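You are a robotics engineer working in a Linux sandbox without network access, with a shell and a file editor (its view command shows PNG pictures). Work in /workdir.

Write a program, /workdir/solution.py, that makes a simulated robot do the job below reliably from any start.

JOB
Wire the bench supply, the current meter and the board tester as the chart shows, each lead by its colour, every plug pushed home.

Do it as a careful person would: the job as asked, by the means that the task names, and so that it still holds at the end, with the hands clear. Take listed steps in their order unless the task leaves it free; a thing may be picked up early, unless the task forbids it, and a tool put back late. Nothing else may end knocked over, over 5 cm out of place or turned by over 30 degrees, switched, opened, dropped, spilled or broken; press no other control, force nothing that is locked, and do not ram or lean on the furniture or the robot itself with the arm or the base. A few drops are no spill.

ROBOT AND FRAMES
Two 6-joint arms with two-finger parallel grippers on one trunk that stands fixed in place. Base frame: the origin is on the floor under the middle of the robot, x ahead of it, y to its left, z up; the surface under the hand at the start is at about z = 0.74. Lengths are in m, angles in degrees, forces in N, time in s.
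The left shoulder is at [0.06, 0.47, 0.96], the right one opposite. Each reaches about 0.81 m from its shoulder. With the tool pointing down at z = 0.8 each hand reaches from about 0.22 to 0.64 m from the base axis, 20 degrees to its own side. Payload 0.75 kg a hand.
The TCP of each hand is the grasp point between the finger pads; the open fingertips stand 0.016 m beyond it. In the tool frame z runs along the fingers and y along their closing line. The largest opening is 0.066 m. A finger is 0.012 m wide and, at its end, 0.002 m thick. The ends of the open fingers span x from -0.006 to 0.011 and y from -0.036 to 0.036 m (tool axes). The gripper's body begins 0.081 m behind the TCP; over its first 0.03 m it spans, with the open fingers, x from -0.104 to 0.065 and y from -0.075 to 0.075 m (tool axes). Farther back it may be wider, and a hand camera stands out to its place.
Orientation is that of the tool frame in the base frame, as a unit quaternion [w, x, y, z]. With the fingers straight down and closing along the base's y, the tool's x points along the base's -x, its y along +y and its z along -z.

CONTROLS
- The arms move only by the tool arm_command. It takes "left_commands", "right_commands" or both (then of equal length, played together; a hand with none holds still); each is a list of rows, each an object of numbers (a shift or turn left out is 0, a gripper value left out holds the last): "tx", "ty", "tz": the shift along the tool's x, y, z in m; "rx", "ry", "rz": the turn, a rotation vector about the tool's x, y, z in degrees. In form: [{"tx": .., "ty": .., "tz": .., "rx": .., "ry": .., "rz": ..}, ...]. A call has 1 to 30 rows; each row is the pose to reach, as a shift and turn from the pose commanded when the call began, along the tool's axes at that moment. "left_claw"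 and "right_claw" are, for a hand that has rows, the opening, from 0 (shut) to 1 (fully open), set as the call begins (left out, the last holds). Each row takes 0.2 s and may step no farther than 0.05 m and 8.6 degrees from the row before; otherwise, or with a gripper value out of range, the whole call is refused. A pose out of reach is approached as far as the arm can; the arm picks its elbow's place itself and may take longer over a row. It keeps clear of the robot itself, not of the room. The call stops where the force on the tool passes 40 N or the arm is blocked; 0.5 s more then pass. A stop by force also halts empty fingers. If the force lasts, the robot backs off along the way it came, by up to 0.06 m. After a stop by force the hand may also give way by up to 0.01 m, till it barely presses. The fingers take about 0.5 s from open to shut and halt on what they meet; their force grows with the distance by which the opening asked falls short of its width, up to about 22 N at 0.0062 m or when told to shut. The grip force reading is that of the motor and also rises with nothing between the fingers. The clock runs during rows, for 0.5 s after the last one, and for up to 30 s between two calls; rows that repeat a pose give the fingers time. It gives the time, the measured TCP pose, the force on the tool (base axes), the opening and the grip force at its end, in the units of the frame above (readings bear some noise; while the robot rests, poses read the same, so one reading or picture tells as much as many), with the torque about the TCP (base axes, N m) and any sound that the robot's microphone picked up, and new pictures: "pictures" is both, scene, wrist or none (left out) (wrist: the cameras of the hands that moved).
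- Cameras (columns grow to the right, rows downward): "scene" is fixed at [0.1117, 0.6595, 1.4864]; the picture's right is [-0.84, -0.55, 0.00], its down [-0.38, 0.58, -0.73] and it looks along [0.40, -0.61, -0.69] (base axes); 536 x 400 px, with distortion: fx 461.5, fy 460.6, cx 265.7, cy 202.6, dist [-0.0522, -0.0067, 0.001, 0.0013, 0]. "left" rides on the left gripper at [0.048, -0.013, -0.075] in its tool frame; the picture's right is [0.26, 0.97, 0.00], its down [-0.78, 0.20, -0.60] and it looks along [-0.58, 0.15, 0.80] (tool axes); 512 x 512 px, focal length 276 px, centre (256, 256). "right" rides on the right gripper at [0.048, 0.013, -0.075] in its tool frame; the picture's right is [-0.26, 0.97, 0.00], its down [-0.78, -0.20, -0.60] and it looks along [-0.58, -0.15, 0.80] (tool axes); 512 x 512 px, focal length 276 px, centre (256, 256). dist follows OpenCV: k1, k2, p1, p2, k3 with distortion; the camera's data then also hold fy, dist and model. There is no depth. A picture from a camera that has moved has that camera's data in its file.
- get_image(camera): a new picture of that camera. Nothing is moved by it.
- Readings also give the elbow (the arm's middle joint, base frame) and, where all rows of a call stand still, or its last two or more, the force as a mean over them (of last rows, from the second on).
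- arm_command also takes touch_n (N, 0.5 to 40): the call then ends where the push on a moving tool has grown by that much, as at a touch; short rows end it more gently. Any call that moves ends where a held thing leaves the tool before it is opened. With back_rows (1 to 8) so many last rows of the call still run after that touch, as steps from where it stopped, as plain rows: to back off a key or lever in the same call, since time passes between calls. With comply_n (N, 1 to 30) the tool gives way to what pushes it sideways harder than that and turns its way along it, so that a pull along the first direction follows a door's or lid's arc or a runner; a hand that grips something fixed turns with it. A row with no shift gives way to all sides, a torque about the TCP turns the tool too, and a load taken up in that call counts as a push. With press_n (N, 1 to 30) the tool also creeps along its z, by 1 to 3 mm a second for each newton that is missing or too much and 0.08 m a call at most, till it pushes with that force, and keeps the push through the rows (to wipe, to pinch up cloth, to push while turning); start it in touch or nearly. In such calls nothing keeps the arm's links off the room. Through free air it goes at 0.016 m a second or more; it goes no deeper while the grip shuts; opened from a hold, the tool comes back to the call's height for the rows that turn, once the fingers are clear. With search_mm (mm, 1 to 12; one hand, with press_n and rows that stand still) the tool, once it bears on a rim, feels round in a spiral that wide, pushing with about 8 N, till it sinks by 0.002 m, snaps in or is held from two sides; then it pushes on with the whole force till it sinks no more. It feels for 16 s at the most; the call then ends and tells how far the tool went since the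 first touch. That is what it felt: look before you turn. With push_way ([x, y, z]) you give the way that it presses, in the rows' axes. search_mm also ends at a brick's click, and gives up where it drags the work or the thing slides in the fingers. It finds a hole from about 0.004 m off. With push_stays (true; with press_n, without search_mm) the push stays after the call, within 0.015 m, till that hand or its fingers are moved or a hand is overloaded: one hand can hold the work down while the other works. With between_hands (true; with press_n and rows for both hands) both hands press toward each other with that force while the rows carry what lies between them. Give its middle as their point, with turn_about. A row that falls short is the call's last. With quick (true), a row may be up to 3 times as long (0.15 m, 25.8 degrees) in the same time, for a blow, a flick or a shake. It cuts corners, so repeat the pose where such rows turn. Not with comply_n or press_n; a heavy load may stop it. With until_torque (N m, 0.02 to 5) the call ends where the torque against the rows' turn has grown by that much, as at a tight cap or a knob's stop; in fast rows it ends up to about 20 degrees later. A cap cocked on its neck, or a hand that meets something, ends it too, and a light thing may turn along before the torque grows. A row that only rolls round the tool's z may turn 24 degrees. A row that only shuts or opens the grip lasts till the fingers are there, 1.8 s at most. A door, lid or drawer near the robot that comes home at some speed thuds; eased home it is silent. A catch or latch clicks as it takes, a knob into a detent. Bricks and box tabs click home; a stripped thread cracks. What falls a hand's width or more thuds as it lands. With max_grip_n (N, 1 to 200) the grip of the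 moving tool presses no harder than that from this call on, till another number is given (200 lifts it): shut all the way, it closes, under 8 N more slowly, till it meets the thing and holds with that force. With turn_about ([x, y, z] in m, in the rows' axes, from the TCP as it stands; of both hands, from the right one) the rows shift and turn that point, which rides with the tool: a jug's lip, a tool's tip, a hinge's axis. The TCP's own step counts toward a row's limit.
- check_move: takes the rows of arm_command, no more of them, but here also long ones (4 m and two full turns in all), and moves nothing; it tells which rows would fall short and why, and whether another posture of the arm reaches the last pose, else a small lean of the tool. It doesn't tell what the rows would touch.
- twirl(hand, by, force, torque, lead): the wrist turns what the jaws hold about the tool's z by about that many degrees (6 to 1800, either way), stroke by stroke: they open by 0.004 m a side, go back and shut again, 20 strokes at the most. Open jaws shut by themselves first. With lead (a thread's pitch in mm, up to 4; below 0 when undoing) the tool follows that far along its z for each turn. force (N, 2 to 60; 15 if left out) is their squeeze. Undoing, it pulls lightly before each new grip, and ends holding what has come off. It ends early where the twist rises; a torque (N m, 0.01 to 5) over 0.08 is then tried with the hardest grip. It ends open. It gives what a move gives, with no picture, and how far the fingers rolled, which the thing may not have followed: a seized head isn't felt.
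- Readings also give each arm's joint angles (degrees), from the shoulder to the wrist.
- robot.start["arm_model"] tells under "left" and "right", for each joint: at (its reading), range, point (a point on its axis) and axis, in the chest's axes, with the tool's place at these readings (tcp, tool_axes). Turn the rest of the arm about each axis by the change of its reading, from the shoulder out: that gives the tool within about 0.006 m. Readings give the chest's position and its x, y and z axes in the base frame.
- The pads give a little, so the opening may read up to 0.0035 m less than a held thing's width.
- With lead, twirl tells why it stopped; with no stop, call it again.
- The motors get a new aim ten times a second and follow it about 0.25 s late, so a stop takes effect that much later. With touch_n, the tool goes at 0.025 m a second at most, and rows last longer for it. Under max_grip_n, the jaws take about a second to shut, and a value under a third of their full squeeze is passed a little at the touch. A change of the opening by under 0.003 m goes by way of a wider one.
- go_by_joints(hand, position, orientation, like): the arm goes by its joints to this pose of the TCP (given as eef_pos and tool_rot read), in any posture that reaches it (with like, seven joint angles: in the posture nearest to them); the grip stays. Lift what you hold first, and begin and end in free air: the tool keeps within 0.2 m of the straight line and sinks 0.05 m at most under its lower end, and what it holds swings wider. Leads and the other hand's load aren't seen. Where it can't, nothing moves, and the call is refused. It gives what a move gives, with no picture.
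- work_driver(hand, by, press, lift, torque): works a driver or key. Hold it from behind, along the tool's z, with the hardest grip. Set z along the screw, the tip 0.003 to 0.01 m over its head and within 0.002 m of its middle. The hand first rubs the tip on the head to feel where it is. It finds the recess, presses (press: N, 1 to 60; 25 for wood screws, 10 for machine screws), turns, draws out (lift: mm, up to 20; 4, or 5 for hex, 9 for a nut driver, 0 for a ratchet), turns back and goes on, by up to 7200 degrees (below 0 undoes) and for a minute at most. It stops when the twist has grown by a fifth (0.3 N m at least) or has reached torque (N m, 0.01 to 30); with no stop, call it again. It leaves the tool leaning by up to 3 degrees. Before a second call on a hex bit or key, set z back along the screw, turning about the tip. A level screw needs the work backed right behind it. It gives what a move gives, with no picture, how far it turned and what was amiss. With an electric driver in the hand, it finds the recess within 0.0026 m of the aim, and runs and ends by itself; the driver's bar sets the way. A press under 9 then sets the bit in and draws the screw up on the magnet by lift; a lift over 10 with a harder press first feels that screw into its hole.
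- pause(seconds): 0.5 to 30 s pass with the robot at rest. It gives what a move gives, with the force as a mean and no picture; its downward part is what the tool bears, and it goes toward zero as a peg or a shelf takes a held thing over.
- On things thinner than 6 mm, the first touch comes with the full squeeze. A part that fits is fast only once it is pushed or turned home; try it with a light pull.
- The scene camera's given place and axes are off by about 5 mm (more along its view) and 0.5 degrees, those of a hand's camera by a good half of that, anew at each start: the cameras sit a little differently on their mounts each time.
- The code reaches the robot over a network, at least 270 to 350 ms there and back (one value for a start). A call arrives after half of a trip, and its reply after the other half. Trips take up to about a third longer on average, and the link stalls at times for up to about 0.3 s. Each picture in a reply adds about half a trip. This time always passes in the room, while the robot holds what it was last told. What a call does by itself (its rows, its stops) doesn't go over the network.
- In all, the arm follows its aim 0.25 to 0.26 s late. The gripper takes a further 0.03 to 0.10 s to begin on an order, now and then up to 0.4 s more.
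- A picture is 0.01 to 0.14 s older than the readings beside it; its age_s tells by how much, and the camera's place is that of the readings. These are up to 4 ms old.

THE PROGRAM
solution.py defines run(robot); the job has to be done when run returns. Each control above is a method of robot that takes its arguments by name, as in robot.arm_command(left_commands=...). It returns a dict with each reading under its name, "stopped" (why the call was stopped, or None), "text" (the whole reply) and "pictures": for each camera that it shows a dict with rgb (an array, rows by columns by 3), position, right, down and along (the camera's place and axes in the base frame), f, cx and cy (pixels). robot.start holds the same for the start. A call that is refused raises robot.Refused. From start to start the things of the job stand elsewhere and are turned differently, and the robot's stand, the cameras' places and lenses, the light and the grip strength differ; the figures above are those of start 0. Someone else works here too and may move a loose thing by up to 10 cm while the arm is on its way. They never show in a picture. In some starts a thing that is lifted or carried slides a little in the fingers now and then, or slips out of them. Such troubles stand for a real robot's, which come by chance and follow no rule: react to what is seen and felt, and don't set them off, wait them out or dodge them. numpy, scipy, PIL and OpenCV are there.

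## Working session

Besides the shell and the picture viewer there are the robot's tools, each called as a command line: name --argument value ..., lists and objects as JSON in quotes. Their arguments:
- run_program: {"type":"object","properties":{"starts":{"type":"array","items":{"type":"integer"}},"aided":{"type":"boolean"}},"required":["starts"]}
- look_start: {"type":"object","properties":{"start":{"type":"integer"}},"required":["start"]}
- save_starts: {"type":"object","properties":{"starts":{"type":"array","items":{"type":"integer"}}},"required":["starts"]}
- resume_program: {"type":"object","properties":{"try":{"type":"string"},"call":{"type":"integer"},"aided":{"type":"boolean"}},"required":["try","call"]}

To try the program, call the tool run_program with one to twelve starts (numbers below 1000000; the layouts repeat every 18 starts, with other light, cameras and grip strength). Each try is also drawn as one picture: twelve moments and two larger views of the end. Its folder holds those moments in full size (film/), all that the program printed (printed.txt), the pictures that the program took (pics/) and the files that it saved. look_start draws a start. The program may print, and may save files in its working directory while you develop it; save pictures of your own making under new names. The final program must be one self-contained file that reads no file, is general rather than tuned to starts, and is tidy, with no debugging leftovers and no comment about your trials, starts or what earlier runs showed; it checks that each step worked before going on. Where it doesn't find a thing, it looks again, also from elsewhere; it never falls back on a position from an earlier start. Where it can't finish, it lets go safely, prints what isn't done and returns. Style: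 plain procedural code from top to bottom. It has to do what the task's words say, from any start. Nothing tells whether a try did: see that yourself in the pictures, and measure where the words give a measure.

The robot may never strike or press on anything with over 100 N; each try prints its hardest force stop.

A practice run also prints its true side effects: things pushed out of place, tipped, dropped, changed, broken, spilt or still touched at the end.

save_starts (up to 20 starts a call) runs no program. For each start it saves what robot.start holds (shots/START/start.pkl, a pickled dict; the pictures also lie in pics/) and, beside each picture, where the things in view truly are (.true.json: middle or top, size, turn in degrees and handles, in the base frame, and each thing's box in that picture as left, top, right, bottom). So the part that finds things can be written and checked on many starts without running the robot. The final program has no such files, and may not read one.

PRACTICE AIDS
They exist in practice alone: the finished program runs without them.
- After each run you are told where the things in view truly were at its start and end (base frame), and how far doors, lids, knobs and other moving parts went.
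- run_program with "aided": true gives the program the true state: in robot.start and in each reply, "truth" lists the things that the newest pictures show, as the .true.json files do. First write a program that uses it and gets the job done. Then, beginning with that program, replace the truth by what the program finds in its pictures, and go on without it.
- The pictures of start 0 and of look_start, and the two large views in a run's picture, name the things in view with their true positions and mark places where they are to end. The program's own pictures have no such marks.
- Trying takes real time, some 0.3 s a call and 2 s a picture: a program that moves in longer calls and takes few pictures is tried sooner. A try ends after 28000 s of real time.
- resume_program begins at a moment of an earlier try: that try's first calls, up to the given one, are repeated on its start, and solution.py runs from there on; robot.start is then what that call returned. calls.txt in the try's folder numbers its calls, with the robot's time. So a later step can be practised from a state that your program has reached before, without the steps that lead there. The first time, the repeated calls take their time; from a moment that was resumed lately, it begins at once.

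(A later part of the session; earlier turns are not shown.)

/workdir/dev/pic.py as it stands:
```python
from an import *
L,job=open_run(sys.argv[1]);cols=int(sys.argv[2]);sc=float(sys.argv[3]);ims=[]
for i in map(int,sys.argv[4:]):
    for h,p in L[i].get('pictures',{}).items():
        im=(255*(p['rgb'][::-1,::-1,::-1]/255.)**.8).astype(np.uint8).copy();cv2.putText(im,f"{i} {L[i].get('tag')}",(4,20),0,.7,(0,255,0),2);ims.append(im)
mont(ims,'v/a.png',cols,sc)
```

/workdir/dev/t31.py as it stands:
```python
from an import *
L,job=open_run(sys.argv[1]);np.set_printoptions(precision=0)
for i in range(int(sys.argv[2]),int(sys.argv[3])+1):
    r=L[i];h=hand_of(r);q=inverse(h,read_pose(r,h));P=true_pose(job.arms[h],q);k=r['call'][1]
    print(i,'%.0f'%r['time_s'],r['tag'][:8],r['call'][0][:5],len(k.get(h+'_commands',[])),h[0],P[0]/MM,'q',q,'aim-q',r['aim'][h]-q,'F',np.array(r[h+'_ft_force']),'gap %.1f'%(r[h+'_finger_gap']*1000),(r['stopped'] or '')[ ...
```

```bash
cd /workdir && cat parts/50_motion.py parts/62_plan.py parts/70_search.py
```

```text
# ---------------------------------------------------------------- moving

def joints_now(job, hand):
    return inverse(hand, read_pose(job.reply, hand))


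def pose_now(job, hand):
    return true_pose(job.arms[hand], joints_now(job, hand))


def gap_now(job, hand):
    return job.reply[hand + "_finger_gap"]


def reachable(joints, leeway=0):
    """Inside the joint ranges, and away from the stretched elbow and the straight wrist."""
    return bool(np.all(joints >= np.subtract((-170, -95, 31, -150, 10, -168), leeway))
                and np.all(joints <= np.add((170, 63, 168, 150, 119, 168), leeway)))


def with_position(hand, joints, position):
    """The same wrist angles, with the first three joints changed so that the tool is at position."""
    joints = joints.copy()
    for _ in range(4):
        points, axes, pose = arm_chain(hand, joints)
        step = np.linalg.lstsq(np.cross(axes[:3], pose[0] - points[:3]).T, position - pose[0], rcond=None)[0]
        joints[:3] += np.clip(np.degrees(step), -15, 15)
    return joints


def glide(hand, start, goal, stride=0.035):
    """Joint angles for the rows of a straight, eased move; the wrist joints turn evenly."""
    begin, end = forward(hand, start), forward(hand, goal)
    sweep = max(np.linalg.norm(turn_between(begin[1], end[1])), np.abs(goal - start).max())
    count = int(np.ceil(1.3 * max(np.linalg.norm(end[0] - begin[0]) / stride, sweep / 6, 0.1)))
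    shares = np.arange(1, count + 1) / count
    shares -= 0.3 * np.sin(2 * np.pi * shares) / (2 * np.pi)
    return [with_position(hand, start + share * (goal - start), begin[0] + share * (end[0] - begin[0]))
            for share in shares]


def take_aim(job, hand):
    """Rows count from the last command, which is unknown at first and after a stop: this sets a known one."""
    arm, now = job.arms[hand], joints_now(job, hand)
    aim = now + np.mean(slack(hand, now), axis=0)
    position, axes = forward(hand, aim)
    x, y, z, w = Rotation.from_matrix(axes).as_quat()
    try:
        job.reply = job.robot.go_by_joints(hand=hand, position=position.tolist(), orientation=[w, x, y, z],
                                           like=job.reply[hand + "_joint angles"])
        arm.aim, arm.aim_known = aim, not job.reply["stopped"]
    except job.robot.Refused:
        arm.aim = now


def send(job, hand, path, gap=None, picture=False):
    """Plays the rows that lead through these joint angles; tells whether they ran to their end."""
    arm = job.arms[hand]
    if not arm.aim_known:
        take_aim(job, hand)
    poses = [forward(hand, arm.aim)]
    for joints in path:
        pose, last = forward(hand, joints), poses[-1]
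        shift, twist = pose[0] - last[0], turn_between(last[1], pose[1])
        count = int(max(np.linalg.norm(shift) / 0.045, np.linalg.norm(twist) / 8)) + 1
        poses += [(last[0] + shift * k / count, last[1] @ turn(twist * k / count)) for k in range(1, count + 1)]
    while len(poses) > 1:
        origin, rows = poses[0], []
        for position, axes in poses[1:31]:
            twist = turn_between(origin[1], axes)
            rows.append(dict(zip(("tx", "ty", "tz", "rx", "ry", "rz"),
                                 np.r_[origin[1].T @ (position - origin[0]), twist].tolist())))
            if np.linalg.norm(twist) > 120:
                break
        poses = poses[len(rows):]
        order = {hand + "_commands": rows, "pictures": "wrist" if picture and len(poses) == 1 else "none"}
        if gap is not None:
            order[hand + "_claw"] = min(1.0, gap / OPEN_GAP)
        try:
            job.reply = job.robot.arm_command(**order)
        except job.robot.Refused as refusal:
            print("A move was refused:", refusal)
            job.reply = dict(job.reply, stopped="refused", heard=None)
        job.snaps += "snap" in str(job.reply.get("heard"))
        if job.reply["stopped"]:
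            arm.aim, arm.aim_known = joints_now(job, hand), False
            return False
    arm.aim = path[-1]
    return True


def slack(hand, joints):
    """By how much each joint's aim must differ from its angle to turn it down, and to turn it up."""
    points = arm_chain(hand, joints)[0]
    reach = np.linalg.norm((points[3] - points[0])[:2])
    return (np.array([-0.08, 0.3 - 4.3 * reach, -0.65, -0.15, -0.1, -0.15]),
            np.array([0.06, 0.15 - 1.15 * reach, -0.08, 0.15, 0.1, 0.15]))


def aim_for(job, hand, goal):
    """The joint angles to command so that the joints, with their weight and friction, come to rest at goal."""
    now = joints_now(job, hand)
    down, up = slack(hand, goal)
    lead = np.clip(job.arms[hand].aim - now, down - 0.5, up + 0.4)
    lead = np.where(np.abs(goal - now) > 2, (down + up) / 2, lead)
    lead = np.where(goal > now + 0.02, np.maximum(lead, up), lead)
    return goal + np.where(goal < now - 0.02, np.minimum(lead, down), lead)


def arrived(job, hand, pose):
    """An arm that falls short of a pose also leaves its command there."""
    arm = job.arms[hand]
    arm.aim_known &= bool(np.linalg.norm(pose_now(job, hand)[0] - pose[0]) < 0.015)
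    return arm.aim_known


def go(job, hand, pose, gap=None, picture=False, stride=0.035):
    """A straight move to a true pose of the tool; tells whether it got there."""
    arm = job.arms[hand]
    path = glide(hand, arm.aim, aim_for(job, hand, joints_for(arm, pose)), stride)
    return send(job, hand, path + path[-1:] * 2, gap, picture) and arrived(job, hand, pose)


def set_gap(job, hand, gap):
    if not job.arms[hand].aim_known:
        take_aim(job, hand)
    return send(job, hand, [job.arms[hand].aim] * 4, gap)


def settle(job, hand, position, tolerance):
    """Nudges the first three joints till the tool is at position; tells whether nothing stopped them."""
    arm = job.arms[hand]
    for _ in range(4):
        if np.linalg.norm(pose_now(job, hand)[0] - position) < tolerance:
            break
        goal = with_position(hand, joints_now(job, hand) + arm.offsets, position - arm.shift) - arm.offsets
        if not send(job, hand, [np.r_[aim_for(job, hand, goal)[:3], arm.aim[3:]]] * 2):
            return False
    return True


def look(job, hand):
    """The newest picture of this hand's camera; one is taken if the last reply holds none."""
    if hand not in job.reply.get("pictures", {}):
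        send(job, hand, [job.arms[hand].aim], picture=True)
    return view_of(job, job.reply, hand)


# ---------------------------------------------------------------- keeping clear

def block(ranges):
    return np.array([(x, y, z) for x in ranges[0] for y in ranges[1] for z in ranges[2]]) * MM


def case_corners(name):
    half = BOXES[name][1] / 2 / MM + 2
    return block(((0, 120), (-half, half), (-44, 28)))


def socket_pose(job, lead, name):
    return shifted(job.boxes[name], [0, BOXES[name][2][lead], 0])


def obstacles(job, spared=None):
    """The corners of the deck, the instruments and the plugs that sit in them."""
    things = [block(DECK)] + [place(pose, case_corners(name)) for name, pose in job.boxes.items()]
    things += [place(socket_pose(job, *socket), block(((-50, 0), (-8, 8), (-6, 6))))
               for socket in job.filled if socket != spared]
    return np.array(things)


def hand_parts(gap, finger=FINGER):
    return finger_parts(gap, finger) + [block(ranges) for ranges in HAND_BLOCKS]


def clearance(pose, parts, things):
    """At least how far the convex parts, carried at this pose, stay from all the things."""
    ways = block([(-1, 0, 1)] * 3)
    ways = np.vstack([ways, ways @ pose[1].T, np.cross(ways[:, None], pose[1].T).reshape(-1, 3)])
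    lengths = np.linalg.norm(ways, axis=1)
    ways = (ways[lengths > 1e-6] / lengths[lengths > 1e-6, None]).T
    nearest = np.array([(place(pose, part) @ ways).min(axis=0) for part in parts])
    return (nearest[:, None] - (things @ ways).max(axis=1)).max(axis=2).min()


def lowest(pose, parts):
    return place(pose, np.vstack(parts))[:, 2].min()


def feasible(job, hand, pose, gap, margin, spared=None):
    return (reachable(joints_for(job.arms[hand], pose))
            and clearance(pose, hand_parts(gap), obstacles(job, spared)) > margin)


def raised(pose, rise):
    return pose[0] + rise * UP, pose[1]


def route(job, hand, goal, parts):
    """Joint angles that lead to the goal joints clear of everything, as low and as straight as may be."""
    arm, things, start = job.arms[hand], obstacles(job), joints_now(job, hand)
    ends = [true_pose(arm, start), true_pose(arm, goal)]
    margin = min([0.012] + [clearance(pose, parts, things) - 0.002 for pose in ends])
    floor = min([job.table + 0.04] + [lowest(pose, parts) - 0.004 for pose in ends])
    detours = [[joints_for(arm, (np.array([0.35, y, job.table + 0.14]), tool_axes(0, 10)))]
               for y in ((ends[0][0][1] + ends[1][0][1]) / 2, 0.22 * SIDE[hand])]
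    for detour in [[]] + detours:
        for height in job.table + np.array([0, 0.075, 0.1, 0.13, 0.17]):
            stops = [joints_for(arm, raised(pose, max(0, height - pose[0][2]))) for pose in ends]
            stops = [start, stops[0], *detour, stops[1], goal]
            path = [joints for a, b in zip(stops, stops[1:]) if np.abs(a - b).max() > 0.01
                    for joints in glide(hand, a, b)]
            poses = [true_pose(arm, joints) for joints in path]
            if (all(reachable(joints, 6) for joints in path) and all(lowest(pose, parts) > floor for pose in poses)
                    and all(clearance(pose, parts, things) > margin for pose in poses)):
                return path or [goal]
    return None


def travel(job, hand, pose, gap=None, picture=False, load=()):
    """Takes the hand, with the parts in load, to a true pose by a clear way; tells whether it got there."""
    arm = job.arms[hand]
    if not arm.aim_known:
        take_aim(job, hand)
    goal = joints_for(arm, pose)
    path = route(job, hand, goal, hand_parts(max(gap or 0, gap_now(job, hand))) + list(load))
    if path is None:
        return False
    leads = np.linspace(arm.aim - joints_now(job, hand), aim_for(job, hand, goal) - goal, len(path) + 1)[1:]
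    path = list(path + leads)
    return send(job, hand, path + path[-1:] * 2, gap, picture) and arrived(job, hand, pose)


# ---------------------------------------------------------------- choosing grips

def grip_pose(lead, pitch, roll=0, depth=None):
    """The tool's pose in a plug's frame: the fingertips are just behind the shoulder, depth below the axis."""
    _, width, height = plug_size(lead)
    axes = tool_axes(0, pitch, roll)
    tips = np.vstack(finger_parts(width, [FINGER[0][[0, 1, 3, 5]]])) @ axes.T
    rise = -(depth or height / 2) - tips[:, 2].min()
    return np.array([-5.5 * MM - tips[:, 0].max(), -rise * np.tan(np.radians(roll)), rise]), axes


def table_grip(job, lead, plug, pitch, roll, lift=0.0):
    """A grip on a lying plug, its angles counted against the plug, with the lower fingertip lift above the table."""
    grip = grip_pose(lead, pitch, roll)
    upward = grip_frame(grip)[:, 2]
    rise = job.table + lift - lowest(compose(plug, grip), finger_parts(plug_size(lead)[1]))
    return grip[0] + upward * rise / (plug[1][2] @ upward), grip[1]


def grip_frame(grip):
    """The plug's axes once it has rolled to lie flat against the pads."""
    return np.c_[(1, 0, 0), grip[1][:, 1], np.cross((1, 0, 0), grip[1][:, 1])]


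def approach_gap(lead):
    return plug_size(lead)[1] + 8 * MM


def over_plug(plug, grip, rise, back=0.0):
    """The tool's pose on its way down to a grip."""
    return compose(shifted(plug, grip_frame(grip) @ (-back, 0, rise)), grip)


def hover_pose(plug, grip):
    return over_plug(plug, grip, 0.05, 0.015)


def can_grip(job, hand, lead, plug, grip, margin):
    gap, poses = approach_gap(lead), (compose(plug, grip), over_plug(plug, grip, 0.016), hover_pose(plug, grip))
    return (lowest(poses[0], hand_parts(gap, FINGER[1:])) > job.table + 7 * MM
            and all(feasible(job, hand, pose, gap, margin) for pose in poses))


def line_up(job, socket, roll, grip, back):
    """The tool's pose that holds a plug on its socket's axis, so far short of home."""
    return compose(compose(socket_pose(job, *socket), (np.array([-back, 0, 0]), turn([roll, 0, 0]))), grip)


def insertion_roll(job, hand, socket, grip):
    """The cost and the roll about its axis with which this hand best pushes a plug home, or None."""
    options = []
    for roll in (0,) if socket[0] == "white" else (0, -10, 10, -20, 20):
        poses = [line_up(job, socket, roll, grip, back) for back in (-0.002, 0.05, 0.1)]
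        if all(feasible(job, hand, pose, approach_gap(socket[0]), 0, socket) for pose in poses):
            joints = np.array([joints_for(job.arms[hand], pose) for pose in poses])
            cramped = max(0, 50 - joints[:, 2].min()) / 5 + max(0, 20 - joints[:, 4].min()) / 4
            options.append((abs(roll) / 10 + cramped, roll))
    return min(options, default=None)


def direct_grip(job, socket, plug):
    """The hand and the grip that take this plug from the table straight into the socket, or None."""
    lead, options = socket[0], []
    for hand in HANDS:
        for pitch in (30, 35, 25, 40, 20):
            insertion = insertion_roll(job, hand, socket, grip_pose(lead, pitch))
            for roll in (0, -6, 6, -12, 12, -18, 18)[:5 if lead == "white" else 7] if insertion else ():
                grip = table_grip(job, lead, plug, pitch, roll)
                if can_grip(job, hand, lead, plug, grip, 0.006):
                    cost = insertion[0] + abs(pitch - 30) / 5 + abs(roll) / 2
                    options.append(SimpleNamespace(cost=cost, hand=hand, grip=grip, direct=True))
                    break
    return min(options, key=lambda option: option.cost, default=None)


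def lifting_grip(job, socket, plug, shallow):
    """The hand and the grip that at least lift this plug, or None; a shallow grip stays above the cables."""
    lead = socket[0]
    hands = sorted(HANDS, key=lambda hand: -SIDE[hand] * (plug[0][1] + socket_pose(job, *socket)[0][1]))
    steepest = 16 if lead == "white" else 36
    for margin in (0.006, 0.003):
        for roll in sorted(range(-steepest, steepest + 1, 4), key=abs):
            slant = np.degrees(np.arcsin(plug[1][2, 1])) + roll
            lift = shallow * np.interp(abs(slant), (12, 24), (5.5, 2)) * MM
            for hand in hands:
                for pitch in (15, 5, 25, 35, -10, 45):
                    grip = table_grip(job, lead, plug, pitch, roll, lift)
                    if can_grip(job, hand, lead, plug, grip, margin):
                        return SimpleNamespace(hand=hand, grip=grip, direct=False)
    return None


# ---------------------------------------------------------------- getting to know the bench

def park(job, hand):
    return travel(job, hand, (np.array([0.28, 0.38 * SIDE[hand], job.table + 0.24]), tool_axes(0, 0)))


def use(job, hand):
    """Only one arm works over the bench at a time; the other one waits at its side."""
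    if job.busy not in (hand, None):
        park(job, job.busy)
    job.busy = hand


def look_from(job, hand, pose, gap, margin=0.008):
    """A picture from this pose, or None where the hand cannot go there."""
    if not feasible(job, hand, pose, gap, margin):
        return None
    use(job, hand)
    return look(job, hand) if travel(job, hand, pose, gap, picture=True) else None


def learn_arm(job, hand):
    """Looks at the instruments from many sides to calibrate this arm; tells whether it saw enough of them."""
    side, views = SIDE[hand], []
    for x, y, yaw in ((0.36, 0.16, 10), (0.38, 0.02, -5), (0.33, 0.28, 0), (0.3, 0.1, -15), (0.3, 0.2, 25)):
        if len(views) < 2 or not all(times_sighted(job, hand, name) for name in NEAR_BOXES[hand]):
            pose = np.array([x, y * side, job.table + 0.19]), tool_axes(yaw * side, 35)
            views += filter(None, [look_from(job, hand, pose, OPEN_GAP)])
            if len(views) > 1 and calibrate_mount(job.arms[hand], views):
                job.sightings = [sighting for sighting in job.sightings if sighting.hand != hand]
                for view in views:
                    learn_from(job, view)
    for name, aside, back, rise, yaw, pitch in CLOSE_LOOKS:
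        box = job.boxes.get(name or NEAR_BOXES[hand][0])
        if box:
            position = place(box, np.array([0, aside * side, rise])) - back * box[1] @ about_z(yaw * side)[:, 0]
            position -= max(0, box[1][:, 0] @ (position - box[0]) + 0.075 * (yaw != 0)) * box[1][:, 0]
            for step in range(6):
                pose = position + step * np.array([-0.01, 0.01 * side, 0]), box[1] @ tool_axes(yaw * side, pitch)
                view = look_from(job, hand, pose, OPEN_GAP)
                if view:
                    learn_from(job, view)
                    break
    return all(times_sighted(job, hand, name) >= 2 for name in NEAR_BOXES[hand])


def survey(job, leads, needed):
    """Looks over the table for the loose plugs of these leads, and on from elsewhere for those of the needed ones.

    A plug that is not seen again, as when a cable lies on it, is taken to be where it was.
    """
    seen = {lead: [SimpleNamespace(pose=pose, sureness=0.65) for pose in job.lying[lead]] for lead in leads}
    near = pose_now(job, job.busy)[0][1]
    for spots, wanted in zip(SURVEY_SPOTS, (leads, needed, needed)):
        for x, y, height, yaw in sorted(spots, key=lambda spot: abs(spot[1] - near)):
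            missing = any(sum(plug.sureness > 0.7 for plug in seen[lead]) < len(open_sockets(job, lead))
                          for lead in wanted)
            pose = np.array([x, y, job.table + height]), tool_axes(yaw, 0)
            view = missing and look_from(job, "left" if y > 0 else "right", pose, OPEN_GAP)
            if view:
                flat = top_view(job, view)
                for lead in [lead for lead in leads if open_sockets(job, lead)]:
                    plugs = [plug for plug in find_plugs(job, view, lead, flat) if in_work_area(job, plug.pose)]
                    for plug in plugs:
                        plug.sureness *= 0.7 ** sum(kind == lead and apart(pose, plug.pose) < 0.03
                                                    for kind, pose in job.mistaken)
                    seen[lead] = distinct(seen[lead] + plugs)
    for lead in leads:
        job.lying[lead] = [level(job, lead, plug.pose) for plug in seen[lead][:len(open_sockets(job, lead))]]


def in_work_area(job, plug):
    """On the table between the robot and the instruments, or beside them."""
    middle = place(plug, MIDDLE)
    return 0.18 < middle[0] < max(box[0][0] for box in job.boxes.values()) + 0.08 and abs(middle[1]) < 0.52


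def sockets_of(lead):
    """The two sockets that the chart joins with this lead, from left to right."""
    return [(lead, name) for name in BOXES if lead in BOXES[name][2]]


def open_sockets(job, lead):
    return [socket for socket in sockets_of(lead) if socket not in job.filled]
```

```bash
cd /workdir && cat dev/build.py dev/wrap.py dev/ev.py
```

```text
"""build.py [final | script.py]: writes solution.py"""
import glob,sys
s=''.join(open(f).read() for f in sorted(glob.glob('/workdir/parts/*.py')))
if sys.argv[1:]!=['final']:
    for f in sys.argv[1:]: s+='\n\n'+open(f).read()
    s+=open('/workdir/dev/wrap.py').read()
compile(s,'solution.py','exec')
open('/workdir/solution.py','w').write(s)


# ---- dev wrapper
import pickle as _pickle, traceback as _traceback, time as _time
class _Tap:
    def __init__(s, robot):
        s._r = robot; s.start = robot.start; s.Refused = robot.Refused; s.log = [dict(robot.start, call=('start', {}), tag='')]
    def __getattr__(s, name):
        f = getattr(s._r, name)
        def g(**kw):
            if len(s.log) > 1 and _JOB: s.log[-1]['aim'] = {h: a.aim.copy() for h, a in _JOB[0].arms.items()}
            try: r = f(**kw)
            except s.Refused as e:
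                _EV.append(f'{len(s.log)} REFUSED {name} {e}'); raise
            e = dict(r, call=(name, kw), tag=_STACK[-1] if _STACK else '')
            e['pictures'] = {k: dict(p, rgb=cv2.imencode('.png', p['rgb'])[1]) for k, p in r.get('pictures', {}).items()}
            if e['pictures'] and _JOB: e['state'] = _pickle.dumps(SimpleNamespace(arms=_JOB[0].arms, boxes=_JOB[0].boxes, table=_JOB[0].table, filled=_JOB[0].filled, lying=_JOB[0].lying, mistaken=_JOB[0].mistaken, snapped=_JOB[0].snapped))
            if r.get('stopped') or r.get('heard'): _EV.append(f"{len(s.log)} {'  '*len(_STACK)}! {r.get('heard') or ''} {r.get('stopped') or ''}")
            s.log.append(e)
            return r
        return g
_JOB, _EV, _STACK, _TAP, _FITS = [], [], [], [], []
def roll_of(plug): return (np.degrees(np.arctan2(plug[1][2, 1], plug[1][2, 2])) + 90) % 180 - 90
def _fmt(x):
    if isinstance(x, tuple) and len(x) == 2 and isinstance(x[1], np.ndarray) and x[1].shape == (3, 3):
        return '(%.1f,%.1f,%.1f h%.0f t%.0f%s)' % (*(x[0] / MM), heading(x[1]), np.degrees(np.arcsin(np.clip(x[1][2, 0], -1, 1))), (' r%.0f' % roll_of(x)) * bool(abs(roll_of(x)) > 5))
    if isinstance(x, (float, np.floating)): return '%.1f' % (x / MM)
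    if isinstance(x, tuple) and isinstance(x[0], str): return '-'.join(x)
    if isinstance(x, list): return '[' + ' '.join(map(_fmt, x)) + ']'
    if isinstance(x, SimpleNamespace) and hasattr(x, 'grip'):
        return '%s p%.0f r%.0f %s' % (x.hand, np.degrees(np.arcsin(x.grip[1][0, 2])), np.degrees(np.arcsin(x.grip[1][2, 1])), 'direct' if x.direct else 'FETCH')
    if isinstance(x, (SimpleNamespace, np.ndarray)): return ''
    return str(x)
def _trace(name, args=(), extra=None, quiet=False):
    f = globals()[name]
    def g(*a, **k):
        if quiet and _STACK[-1:] != ['take']: return f(*a, **k)
        n, at, nf = len(_TAP[0].log), len(_EV), len(_FITS)
        head = f"{n} {'  '*len(_STACK)}{name} {' '.join(_fmt(a[i]) for i in args)}"
        _EV.append(head); _STACK.append(name)
        before = a[0].arms[a[1]].held if name == 'measure_held' else None
        try: r = f(*a, **k)
        finally: _STACK.pop()
        fits = ' '.join('%d/%.2f' % x for x in _FITS[nf:][-4:]) if name in ('look_again', 'pick_up', 'measure_held', 'inspect') else ''
        _EV[at] = f"{head} -> {_fmt(r)} {fits} {extra(a, before) if extra else ''}"
        return r
    globals()[name] = g
def _held(a, before):
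    m = compose(invert(shifted(before, PINCH)), shifted(a[0].arms[a[1]].held, PINCH))
    return f"{(m[0] / MM).round(1)} {turn_between(np.eye(3), m[1]).round(1)}"
_fit_plug = fit_plug
def fit_plug(*a, **k):
    r = _fit_plug(*a, **k); _FITS.append((r.count, r.share)); return r
for _n, _a in (('learn_arm', (1,)), ('look_again', (3,)), ('pick_up', ()), ('nudge', (2,)), ('tow', (2,)), ('cable_beside', ()), ('take', (1,)), ('clear_apron', (1,)), ('push', ()), ('insert', ()), ('inspect', (2,)),
               ('grip_seated', ()), ('make_fast', (2,)), ('plug_in', (1,))): _trace(_n, _a)
_trace('survey', (1,), lambda a, _: ' '.join(_fmt(a[0].lying[l]) for l in a[1]))
_trace('measure_held', (), _held)
_trace('put_down', (), lambda a, _: _fmt(a[0].lying[a[2][0]][-1:]))
_trace('close_on', (), lambda a, _: 'gap %.1f off %s' % (gap_now(a[0], a[1]) / MM, ((compose(invert(a[3]), pose_now(a[0], a[1]))[0] - a[4][0]) / MM).round(1)))
_trace('direct_grip', quiet=True); _trace('lifting_grip', quiet=True)
def _moan(name):
    f = globals()[name]
    def g(*a, **k):
        r = f(*a, **k)
        if not r: _EV.append(f"{len(_TAP[0].log)} {'  '*len(_STACK)}! {name} failed {_fmt(a[2]) if name == 'arrived' else ''} at {_fmt(pose_now(a[0], a[1]))}")
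        return r
    globals()[name] = g
_moan('route'); _moan('arrived')
_run, _new_job = run, new_job
def new_job(robot):
    _JOB[:] = [_new_job(robot)]
    return _JOB[0]
def run(robot):
    tap = _Tap(robot); _TAP[:] = [tap]
    try:
        _run(tap)
    except Exception:
        print(_traceback.format_exc()[-1500:])
    finally:
        open('events.txt', 'w').write('\n'.join(_EV) + '\n')
        if _JOB: tap.log[-1]['aim'] = {h: a.aim.copy() for h, a in _JOB[0].arms.items()}
        _pickle.dump(tap.log, open('log.pkl', 'wb'))
        if _JOB:
            print('snapped', len(_JOB[0].snapped), 'calls', len(tap.log), 'cpu', round(_time.process_time()))
            _JOB[0].robot = _JOB[0].reply = None; _pickle.dump(_JOB[0], open('job.pkl', 'wb'))
"""ev.py RUN [a b]: events; uneventful plug_ins are folded"""
import sys,re
T=open(f'/workdir/runs/{sys.argv[1]}/events.txt').read().split('\n')
if len(sys.argv)>2:
    for l in T:
        if l and int(sys.argv[2])<=int(l.split()[0])<=int(sys.argv[3]): print(re.sub(r',74\d\.\d| t-?0\b| -> None(?=\s*$)','',l)[:150].rstrip())
    sys.exit()
blocks=[]
for l in T:
    if not l: continue
    if re.match(r'\d+ \S',l): blocks.append([])
    blocks[-1].append(l)
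for b in blocks:
    head=b[0].split();code=''
    if head[1]=='learn_arm' and head[4]=='True' and len(b)==1: continue
    for l in b[1:]:
        w=l.split();res=l.split('->')[1].split()[0] if '->' in l else ''
        bad=res in('None','False')
        c={'look_again':'L','pick_up':'P','insert':'I','put_down':'D','survey':'S','inspect':'v','grip_seated':'G','push':'p','measure_held':'','lifting_grip':'F' if head[1]=='plug_in' or bad else '','close_on':'','direct_grip':'','make_fast':'','nudge':'N','tow':'T','cable_beside':'' if bad else 'H','take':''}.get(w[1],'?'+w[1])
        if w[1]=='!': c={'snap':'*','pop':'<pop>','thud':'<thud>','route':'<route>','arrived':'<arr>'}.get(w[2],'<stop>' if 'force' in l else '<blocked>' if 'blocked' in l else '<left>')
        if w[1]=='measure_held' and bad: c='m'
        if w[1]=='close_on' and bad: c='c'
        code+=c+('-' if bad and c and c not in 'DS' else '')
    if head[1]=='make_fast' and code=='v' or head[1] in('clear_apron','plug_in','survey') and not code: continue
    print(head[0],{'plug_in':'','clear_apron':'~','make_fast':'?'}.get(head[1],head[1])+head[2][:10],code[:150],end=' | ')
print()
```

```bash
cd /workdir && python3 dev/ev.py 023_start81; python3 dev/ev.py 023_start81 513 600
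```

```text
37 ~white LPDS | 57 ~black LPDS | 76 red-supply LPIp* | 112 red-meter LLPIp* | 162 black-supp LPIp* | 194 black-test LHFLPD<arr>LHFLPD<arr>LPI-<arr>D<arr>LLPI-<arr>DLLPIp* | 301 survey[black <arr> | 306 white-supp LPIp* | 337 white-test LPIp* | 370 yellow-met LPIp* | 405 yellow-tes LLPIp* | 442 blue-suppl LPIp* | 474 blue-meter LLPIp* | 513 ?blue-suppl vGpvG-c-vGpvGp | 
513 make_fast blue-supply -> False
513   inspect blue-supply -> (-1.2,-0.2,0.0 h0 r-8) 121/0.69
514   grip_seated  -> True
520     close_on  -> True  gap 11.9 off [-4.8 -2.4  3.6]
521   push  -> 14.4
534   inspect blue-supply -> (-1.6,-0.1,0.1 h-1 t-1 r-14) 121/0.72
535   grip_seated  -> False
541     close_on  -> False  gap 13.7 off [-7.2 -3.3  0.7]
544   inspect blue-supply -> (-3.5,0.1,-0.0 h1 r-9) 124/0.78
546   grip_seated  -> True
552     close_on  -> True  gap 11.2 off [0.8 0.4 2.6]
553   push  -> 7.8
564   inspect blue-supply -> (-2.7,0.4,0.0 h1 r-12) 124/0.71
565   grip_seated  -> True
567     close_on  -> True  gap 11.1 off [-2.3 -0.2  0.2]
568   push  -> 8.6
578 make_fast yellow-meter -> True
578   inspect yellow-meter -> (-0.2,-0.2,0.0 h-0 r-12) 117/0.60
580 make_fast red-meter -> True
580   inspect red-meter -> (-0.5,-0.4,0.1 h0 r-12) 121/0.69
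581 make_fast blue-meter -> True
581   inspect blue-meter -> (0.0,-0.2,0.0 h1) 118/0.71
582 make_fast white-tester -> True
582   inspect white-tester -> (-0.6,0.1,0.1 h0 t-1) 135/0.88
584 make_fast black-tester -> True
584   inspect black-tester -> (-0.1,-0.1,-0.0 h-0 r7) 124/0.71
585 make_fast yellow-tester -> True
585   inspect yellow-tester -> (-0.1,0.5,0.1 h0 r14) 125/0.69
586 make_fast white-supply -> True
586   inspect white-supply -> (-0.1,-0.1,0.2 h1 t1) 138/0.92
587 make_fast black-supply -> True
587   inspect black-supply -> (-0.1,0.2,0.0 h-1 r9) 123/0.73
588 make_fast red-supply -> True
588   inspect red-supply -> (-0.4,-0.1,-0.0 h0) 119/0.75
590 make_fast blue-supply -> True
590   inspect blue-supply -> (-0.3,0.2,-0.1 h-1 t1) 121/0.67
591 make_fast yellow-meter -> True
591   inspect yellow-meter -> (-0.2,-0.1,0.0 h0 r-11) 121/0.64
592 make_fast red-meter -> True
592   inspect red-meter -> (-0.4,-0.4,0.1 h0 r-12) 120/0.73
593 make_fast blue-meter -> True
593   inspect blue-meter -> (0.2,-0.3,0.0 h0) 119/0.73
```

```bash
cd /workdir && python3 dev/ev.py 023_start81 194 301; ls runs/023_start81 runs/023_start81/film; tail -30 runs/023_start81/printed.txt
```

```text
194 plug_in black-tester
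194   take black-tester -> right p15 r4 FETCH
194     direct_grip  -> right p20 r6 direct
194     look_again (259.6,-188.6 h-132) -> (259.8,-180.3 h-136) 130/0.27 126/0.28 140/0.17 115/0.22
197     cable_beside  -> True
197     lifting_grip  -> right p15 r4 FETCH
197     look_again (259.8,-180.3 h-136) -> (260.1,-180.2 h-136) 117/0.92 127/0.29 117/0.92
198     pick_up  -> True 139/0.84
205       close_on  -> True  gap 11.1 off [-4.9  2.7  0.6]
207   put_down  -> None  [(260.1,-180.2 h-136)]
209     ! arrived failed (365.9,-224.5,825.8 h180 t-15) at (360.7,-208.1,828.4 h-178 t-16)
215   take black-tester -> right p15 r0 FETCH
215     direct_grip  -> right p30 r6 direct
215     look_again (260.1,-180.2 h-136) -> (251.6,-181.4 h-162) 124/0.37 71/0.37 93/0.36 121/0.27
216     cable_beside  -> True
216     lifting_grip  -> right p15 r0 FETCH
216     look_again (251.6,-181.4 h-162) -> (253.0,-180.6 h-160) 116/0.31 64/0.47 136/0.24 119/0.82
217     pick_up  -> True 142/0.76
220       close_on  -> True  gap 11.8 off [-2.3 -2.  -1.1]
222   put_down  -> None  [(253.0,-180.6 h-160)]
224     ! arrived failed (368.5,-224.5,823.7 h180 t-15) at (363.4,-209.0,826.6 h-178 t-16)
230   take black-tester -> right p30 r0 direct
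230     direct_grip  -> right p30 r0 direct
230     look_again (253.0,-180.6 h-160) -> (252.5,-179.4 h-163) 119/0.41 124/0.33 119/0.81
231     pick_up  -> True 135/0.80
235       close_on  -> True  gap 11.6 off [-1.6 -1.1 -0.5]
237   insert  -> False
239     ! arrived failed (385.5,-224.7,816.3 h-180 t-30) at (377.0,-206.0,818.2 h-177 t-30)
239   put_down  -> None  [(252.5,-179.4 h-163)]
241     ! arrived failed (365.5,-224.5,819.7 h180 t-30) at (362.9,-206.2,823.2 h-177 t-31)
247   take black-tester -> right p30 r0 direct
247     direct_grip  -> right p30 r0 direct
247     look_again (252.5,-179.4 h-163) -> (273.8,-170.7 h110) 140/0.82 130/0.29 121/0.08
248     direct_grip  -> right p30 r0 direct
248     look_again (273.8,-170.7 h110) -> (274.7,-170.5 h110) 123/0.94 126/0.37 121/0.94
249     pick_up  -> True 136/0.92
256       close_on  -> True  gap 11.0 off [ 0.6 -2.2  0.1]
258   insert  -> False
260     ! arrived failed (387.6,-224.7,816.9 h-180 t-30) at (385.0,-210.4,821.1 h-178 t-31)
260   put_down  -> None  [(382.0,-224.5 h0)]
265   take black-tester -> right p35 r0 direct
265     direct_grip  -> right p30 r0 direct
265     look_again (382.0,-224.5 h0) -> (416.8,-215.8 h49) 105/0.99 108/0.53 124/0.29 126/0.09
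266     direct_grip  -> right p35 r0 direct
266     look_again (416.8,-215.8 h49) -> (414.2,-212.6 h59) 124/0.38 112/0.28 136/0.29 134/0.87
268     pick_up  -> True 126/0.88
275       close_on  -> True  gap 11.1 off [1.1 2.4 0.4]
277   insert  -> True
280     measure_held  -> True 70/0.92 [-0.  -0.3  1.9] [  0.2 -13.4   0.9]
281     measure_held  -> True 69/1.00 [-0.2  0.1  0.2] [ 0.1 -0.1 -0. ]
281     push  -> 17.5
296       ! snap
301 survey [black red white blue yellow] -> None  [] [] [(307.0,45.7 h90) (277.4,-318.9 h-102)] [(259.4,196.9 h91) (239.3,-169.5 h-102)] [(256.7,294.5
runs/023_start81:
calls.txt
events.txt
film
film.png
job.pkl
log.pkl
pics
printed.txt
solution.py

runs/023_start81/film:
00_0s.png
01_58s.png
02_111s.png
03_167s.png
04_243s.png
05_340s.png
06_482s.png
07_670s.png
08_928s.png
09_1085s.png
10_1268s.png
11_1452s.png
All five leads are plugged home.
snapped 10 calls 595 cpu 101
```

```bash
cd /workdir && python3 dev/pic.py 023_start81 3 0.9 513 519 534 544 564 590 && python3 dev/t31.py 023_start81 513 580 | cut -c1-150
```

```text
513 1279 inspect arm_c 6 l [470.  63. 848.] q [47. 42. 68. -5. 55.  6.] aim-q [-0. -2.  0. -0. -1. -0.] F [ 11. -12.  -3.] gap 40.0  
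514 1284 grip_sea arm_c 17 l [467.  59. 831.] q [ 55.  43.  75. -36.  48.  72.] aim-q [ 0.  0. -1. -0.  0.  0.] F [ 1. -0.  3.] gap 20.0  
515 1286 grip_sea arm_c 6 l [469.  55. 800.] q [ 55.  47.  74. -38.  46.  74.] aim-q [-1.  1. -1. -1. -1.  0.] F [-9.  8.  8.] gap 20.0  
516 1288 grip_sea arm_c 2 l [469.  54. 797.] q [ 55.  47.  73. -38.  46.  74.] aim-q [-1.  1. -2. -0. -0. -0.] F [-15.  15.   9.] gap 20.0  
517 1289 grip_sea arm_c 2 l [470.  54. 797.] q [ 55.  47.  73. -38.  46.  74.] aim-q [-1.  1. -1. -0. -1. -0.] F [-8.  5.  7.] gap 20.0  
518 1290 grip_sea arm_c 2 l [470.  54. 797.] q [ 55.  47.  73. -38.  46.  74.] aim-q [-1.  1. -1. -0. -0. -0.] F [-13.  13.   8.] gap 20.0  
519 1292 grip_sea arm_c 2 l [470.  54. 797.] q [ 55.  47.  73. -38.  46.  74.] aim-q [-1.  0. -1. -0. -0. -0.] F [-10.   8.   8.] gap 20.0  
520 1293 close_on arm_c 4 l [470.  56. 795.] q [ 55.  47.  73. -37.  46.  74.] aim-q [-1.  0. -1. -1. -1. -0.] F [-12.  12.   7.] gap 11.9  
521 1294 push arm_c 2 l [470.  57. 795.] q [ 55.  47.  73. -37.  46.  74.] aim-q [-0. -0. -1. -0. -0. -0.] F [-4.  4.  3.] gap 11.7  
522 1296 push arm_c 2 l [469.  57. 796.] q [ 54.  47.  73. -36.  47.  74.] aim-q [-2. -0. -1. -1. -1.  0.] F [-8.  5.  3.] gap 11.3  
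523 1297 push arm_c 2 l [470.  57. 796.] q [ 55.  47.  73. -36.  47.  74.] aim-q [-3. -0. -1. -1. -1.  0.] F [-16.  10.   2.] gap 11.2  
524 1298 push arm_c 2 l [470.  57. 796.] q [ 54.  47.  73. -36.  47.  74.] aim-q [-4. -0. -1. -2. -1.  0.] F [-13.   3.   2.] gap 11.2  
525 1300 push arm_c 2 l [471.  57. 796.] q [ 54.  47.  73. -37.  47.  74.] aim-q [-5. -0. -1. -2. -1. -0.] F [-13.  -2.   2.] gap 11.2  
526 1301 push arm_c 2 l [472.  57. 797.] q [ 54.  47.  73. -37.  47.  74.] aim-q [-5. -0. -2. -2. -1. -1.] F [-12.  -3.   0.] gap 11.9  
527 1302 push arm_c 2 l [473.  58. 798.] q [ 54.  47.  73. -37.  47.  74.] aim-q [-6. -0. -2. -2. -1. -0.] F [-22.   8.   2.] gap 11.4  
528 1303 push arm_c 2 l [475.  57. 799.] q [ 54.  47.  72. -37.  47.  73.] aim-q [-6. -0. -2. -2. -1. -0.] F [-25.  11.   4.] gap 11.8  
529 1305 push arm_c 2 l [476.  57. 800.] q [ 54.  47.  72. -37.  47.  73.] aim-q [-6.  0. -2. -2. -1. -0.] F [-27.  12.   6.] gap 11.8  
530 1306 push arm_c 2 l [476.  57. 800.] q [ 54.  47.  72. -37.  47.  73.] aim-q [-6.  0. -2. -2. -1. -0.] F [-28.  14.   8.] gap 11.8  
531 1308 push arm_c 5 l [476.  58. 800.] q [ 54.  47.  72. -37.  47.  73.] aim-q [ 0. -1. -1.  0.  0. -0.] F [ 10. -14.  -3.] gap 11.7  
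532 1310 make_fas arm_c 4 l [475.  58. 801.] q [ 54.  47.  72. -37.  47.  73.] aim-q [-0. -1. -1.  0.  0. -0.] F [ 4. -6. -2.] gap 22.0  
533 1313 make_fas arm_c 6 l [468.  61. 845.] q [ 54.  42.  73. -34.  51.  70.] aim-q [ 0. -1. -1. -0.  0.  0.] F [ 3. -5. -5.] gap 21.9  
534 1317 inspect arm_c 17 l [469.  64. 850.] q [47. 42. 68. -5. 55.  6.] aim-q [-0.  0. -1.  0. -0. -0.] F [-8.  8.  0.] gap 40.0  
535 1321 grip_sea arm_c 17 l [465.  59. 827.] q [ 55.  43.  75. -35.  48.  71.] aim-q [ 0.  0. -0. -1. -1.  0.] F [ 2. -2.  2.] gap 20.0  
536 1324 grip_sea arm_c 6 l [470.  57. 798.] q [ 54.  47.  74. -37.  46.  73.] aim-q [-0.  0. -1. -1. -1.  1.] F [-8.  7.  7.] gap 20.1  
537 1325 grip_sea arm_c 2 l [470.  56. 797.] q [ 55.  47.  74. -37.  45.  73.] aim-q [-1.  1. -1. -1. -1.  0.] F [-13.  12.  10.] gap 19.7  
538 1326 grip_sea arm_c 2 l [470.  55. 796.] q [ 54.  47.  73. -37.  46.  73.] aim-q [-1.  0. -1. -1. -1.  1.] F [-14.  14.   7.] gap 19.7  
539 1327 grip_sea arm_c 2 l [471.  54. 797.] q [ 54.  47.  73. -37.  46.  73.] aim-q [-1.  0. -1. -1. -1.  1.] F [-13.  14.   7.] gap 19.7  
540 1329 grip_sea arm_c 2 l [469.  54. 794.] q [ 55.  47.  74. -37.  45.  73.] aim-q [-1.  0. -1. -0. -0.  0.] F [-3. -3.  8.] gap 19.4  
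541 1330 close_on arm_c 4 l [468.  55. 793.] q [ 55.  47.  74. -37.  45.  73.] aim-q [-1.  0. -1. -0. -0.  0.] F [-7.  3.  7.] gap 13.7  
542 1333 make_fas arm_c 4 l [468.  56. 793.] q [ 55.  47.  74. -37.  45.  73.] aim-q [-1.  0. -1. -1. -0.  0.] F [-5.  2.  5.] gap 21.6  
543 1335 make_fas arm_c 7 l [459.  57. 838.] q [ 55.  42.  75. -34.  49.  70.] aim-q [-0. -1. -1. -0. -0.  0.] F [  7. -10.  -4.] gap 22.0  
544 1339 inspect arm_c 17 l [279. 378. 983.] q [ 24. -21. 126.  -3.  75.  22.] aim-q [-0. -1.  0.  0. -1. -0.] F [ 6. -3.  1.] gap 22.0  
545 1344 inspect arm_c 21 r [463.  46. 843.] q [54. 55. 46. -9. 55. 18.] aim-q [ 0. -0. -1. -0.  0. -0.] F [-2. -3.  2.] gap 39.8  
546 1349 grip_sea arm_c 16 r [463.  54. 828.] q [ 60.  58.  48. -33.  52.  78.] aim-q [ 0. -0. -0. -1. -0.  0.] F [-1. -3.  2.] gap 19.6  
547 1351 grip_sea arm_c 6 r [468.  58. 796.] q [ 60.  62.  45. -34.  50.  79.] aim-q [-0. -0. -1. -1. -1.  0.] F [ -8. -13.   6.] gap 20.3  
548 1352 grip_sea arm_c 2 r [468.  59. 794.] q [ 60.  63.  45. -34.  50.  79.] aim-q [-0. -0. -1. -1. -0.  0.] F [ -8. -12.   6.] gap 20.0  
549 1353 grip_sea arm_c 2 r [468.  58. 793.] q [ 60.  63.  46. -34.  50.  79.] aim-q [-1.  0. -1. -0.  0.  0.] F [-0.  2.  5.] gap 19.8  
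550 1355 grip_sea arm_c 2 r [471.  55. 789.] q [ 59.  63.  45. -34.  50.  79.] aim-q [-0. -1.  0. -0. -1.  0.] F [ -8. -14.   4.] gap 19.8  
551 1356 grip_sea arm_c 2 r [472.  59. 795.] q [ 59.  63.  44. -34.  51.  79.] aim-q [ 0. -2.  0. -1. -1.  1.] F [ 1.  1. -3.] gap 19.7  
552 1358 close_on arm_c 4 r [473.  57. 795.] q [ 59.  63.  44. -34.  51.  80.] aim-q [ 0. -2.  0. -0. -1. -0.] F [ 2.  3. -1.] gap 11.2  
553 1359 push arm_c 2 r [473.  58. 795.] q [ 59.  64.  42. -34.  52.  79.] aim-q [-0. -1.  0. -0. -1. -0.] F [-13. -19.   7.] gap 11.2  
554 1360 push arm_c 2 r [473.  58. 795.] q [ 59.  64.  42. -34.  53.  79.] aim-q [-1. -1.  0. -1. -1. -0.] F [-6. -1.  4.] gap 11.2  
555 1362 push arm_c 2 r [473.  58. 794.] q [ 59.  64.  42. -34.  52.  79.] aim-q [-3. -1. -0. -1. -1. -0.] F [-11.  -5.   5.] gap 11.1  
556 1363 push arm_c 2 r [473.  58. 794.] q [ 59.  64.  42. -34.  52.  79.] aim-q [-4. -1. -0. -1. -1. -0.] F [-7.  6.  3.] gap 11.1  
557 1364 push arm_c 2 r [473.  58. 794.] q [ 59.  64.  42. -34.  52.  79.] aim-q [-5. -1. -0. -1. -1. -0.] F [-14.  -2.   3.] gap 11.1  
558 1366 push arm_c 2 r [474.  58. 794.] q [ 59.  64.  42. -34.  52.  79.] aim-q [-6. -1. -1. -1. -0. -0.] F [-18.  -8.   4.] gap 11.1  
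559 1367 push arm_c 2 r [474.  58. 794.] q [ 59.  64.  42. -34.  52.  79.] aim-q [-6. -1. -1. -1. -1. -0.] F [-18. -10.   3.] gap 11.1  
560 1368 push arm_c 2 r [474.  58. 794.] q [ 59.  64.  42. -34.  52.  79.] aim-q [-6. -1. -1. -1. -1. -0.] F [-19.  -8.   3.] gap 11.1  
561 1370 push arm_c 5 r [474.  58. 794.] q [ 59.  64.  43. -33.  51.  79.] aim-q [ 0. -1. -1. -0.  0.  0.] F [-3. -6.  0.] gap 11.1  
562 1372 make_fas arm_c 4 r [475.  58. 795.] q [ 59.  64.  42. -33.  52.  78.] aim-q [ 0. -1. -0. -0. -0.  1.] F [ -7. -11.   1.] gap 22.0  
563 1374 make_fas arm_c 6 r [468.  50. 832.] q [ 59.  58.  47. -32.  53.  78.] aim-q [ 0. -2.  0. -0.  0. -0.] F [10. 17. -5.] gap 22.0  
564 1378 inspect arm_c 15 r [461.  47. 844.] q [54. 55. 46. -9. 56. 18.] aim-q [-0. -2. -1.  0. -0. -0.] F [-1.  0. -4.] gap 40.1  
565 1382 grip_sea arm_c 17 r [462.  54. 826.] q [ 61.  57.  51. -41.  50.  86.] aim-q [ 0. -1.  0. -1. -0.  0.] F [-2. -3.  3.] gap 20.0  
566 1384 grip_sea arm_c 6 r [469.  56. 792.] q [ 61.  62.  49. -43.  48.  87.] aim-q [-0. -0. -1. -0. -0.  0.] F [ -7. -12.   4.] gap 20.0  
567 1386 close_on arm_c 4 r [469.  57. 792.] q [ 61.  62.  49. -43.  48.  88.] aim-q [-0. -0. -1. -0. -0. -0.] F [ -6. -11.   4.] gap 11.1  
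568 1388 push arm_c 2 r [469.  57. 792.] q [ 61.  62.  48. -43.  48.  87.] aim-q [-0. -0. -1.  0.  0. -1.] F [ -8. -16.   4.] gap 11.1  
569 1389 push arm_c 2 r [469.  57. 793.] q [ 61.  62.  48. -42.  48.  87.] aim-q [-2. -0. -1. -1. -0.  0.] F [-8. -8.  5.] gap 11.1  
570 1390 push arm_c 2 r [470.  57. 793.] q [ 61.  63.  48. -42.  49.  87.] aim-q [-3. -1. -0. -1. -1.  0.] F [-15. -15.   5.] gap 11.1  
571 1392 push arm_c 2 r [471.  58. 792.] q [ 61.  63.  48. -43.  48.  87.] aim-q [-4. -1. -1. -1. -0. -0.] F [-8.  6.  4.] gap 11.1  
572 1393 push arm_c 2 r [471.  58. 793.] q [ 61.  63.  48. -42.  48.  87.] aim-q [-5. -1. -1. -1. -0.  0.] F [-20. -16.   4.] gap 11.1  
573 1394 push arm_c 2 r [471.  58. 793.] q [ 61.  63.  48. -42.  48.  87.] aim-q [-6. -1. -1. -1. -0.  0.] F [-19. -10.   3.] gap 11.1  
574 1395 push arm_c 2 r [471.  58. 793.] q [ 61.  63.  47. -42.  49.  87.] aim-q [-6. -1. -1. -1. -0.  0.] F [-19.  -8.   3.] gap 11.1  
575 1397 push arm_c 5 r [471.  58. 793.] q [ 61.  63.  47. -42.  49.  86.] aim-q [ 0. -1. -0. -0. -0.  0.] F [-4. -9. -2.] gap 11.1  
576 1399 make_fas arm_c 4 r [471.  57. 793.] q [ 61.  63.  47. -42.  49.  86.] aim-q [ 0. -1. -0. -0. -0.  0.] F [-3. -6.  2.] gap 21.8  
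577 1402 make_fas arm_c 6 r [463.  50. 830.] q [ 61.  56.  53. -41.  50.  85.] aim-q [ 0. -2.  0. -0. -0.  0.] F [ 6. 10. -5.] gap 21.8  
578 1407 inspect arm_c 21 r [ 281. -381.  982.] q [ 23. -20. 126.  -1.  75.  24.] aim-q [ 0. -1.  0.  0. -0.  0.] F [6. 3. 1.] gap 21.8  
579 1410 inspect arm_c 14 l [468. 168. 850.] q [38. 29. 91. -2. 45. -5.] aim-q [ 0.  0. -1. -0. -0.  0.] F [-6.  4.  2.] gap 39.8  
580 1412 inspect arm_c 4 l [471. 213. 847.] q [ 33.  26.  98.  -0.  42. -11.] aim-q [ 0. -2.  0.  0. -0. -0.] F [10. -6. -4.] gap 39.8  
```

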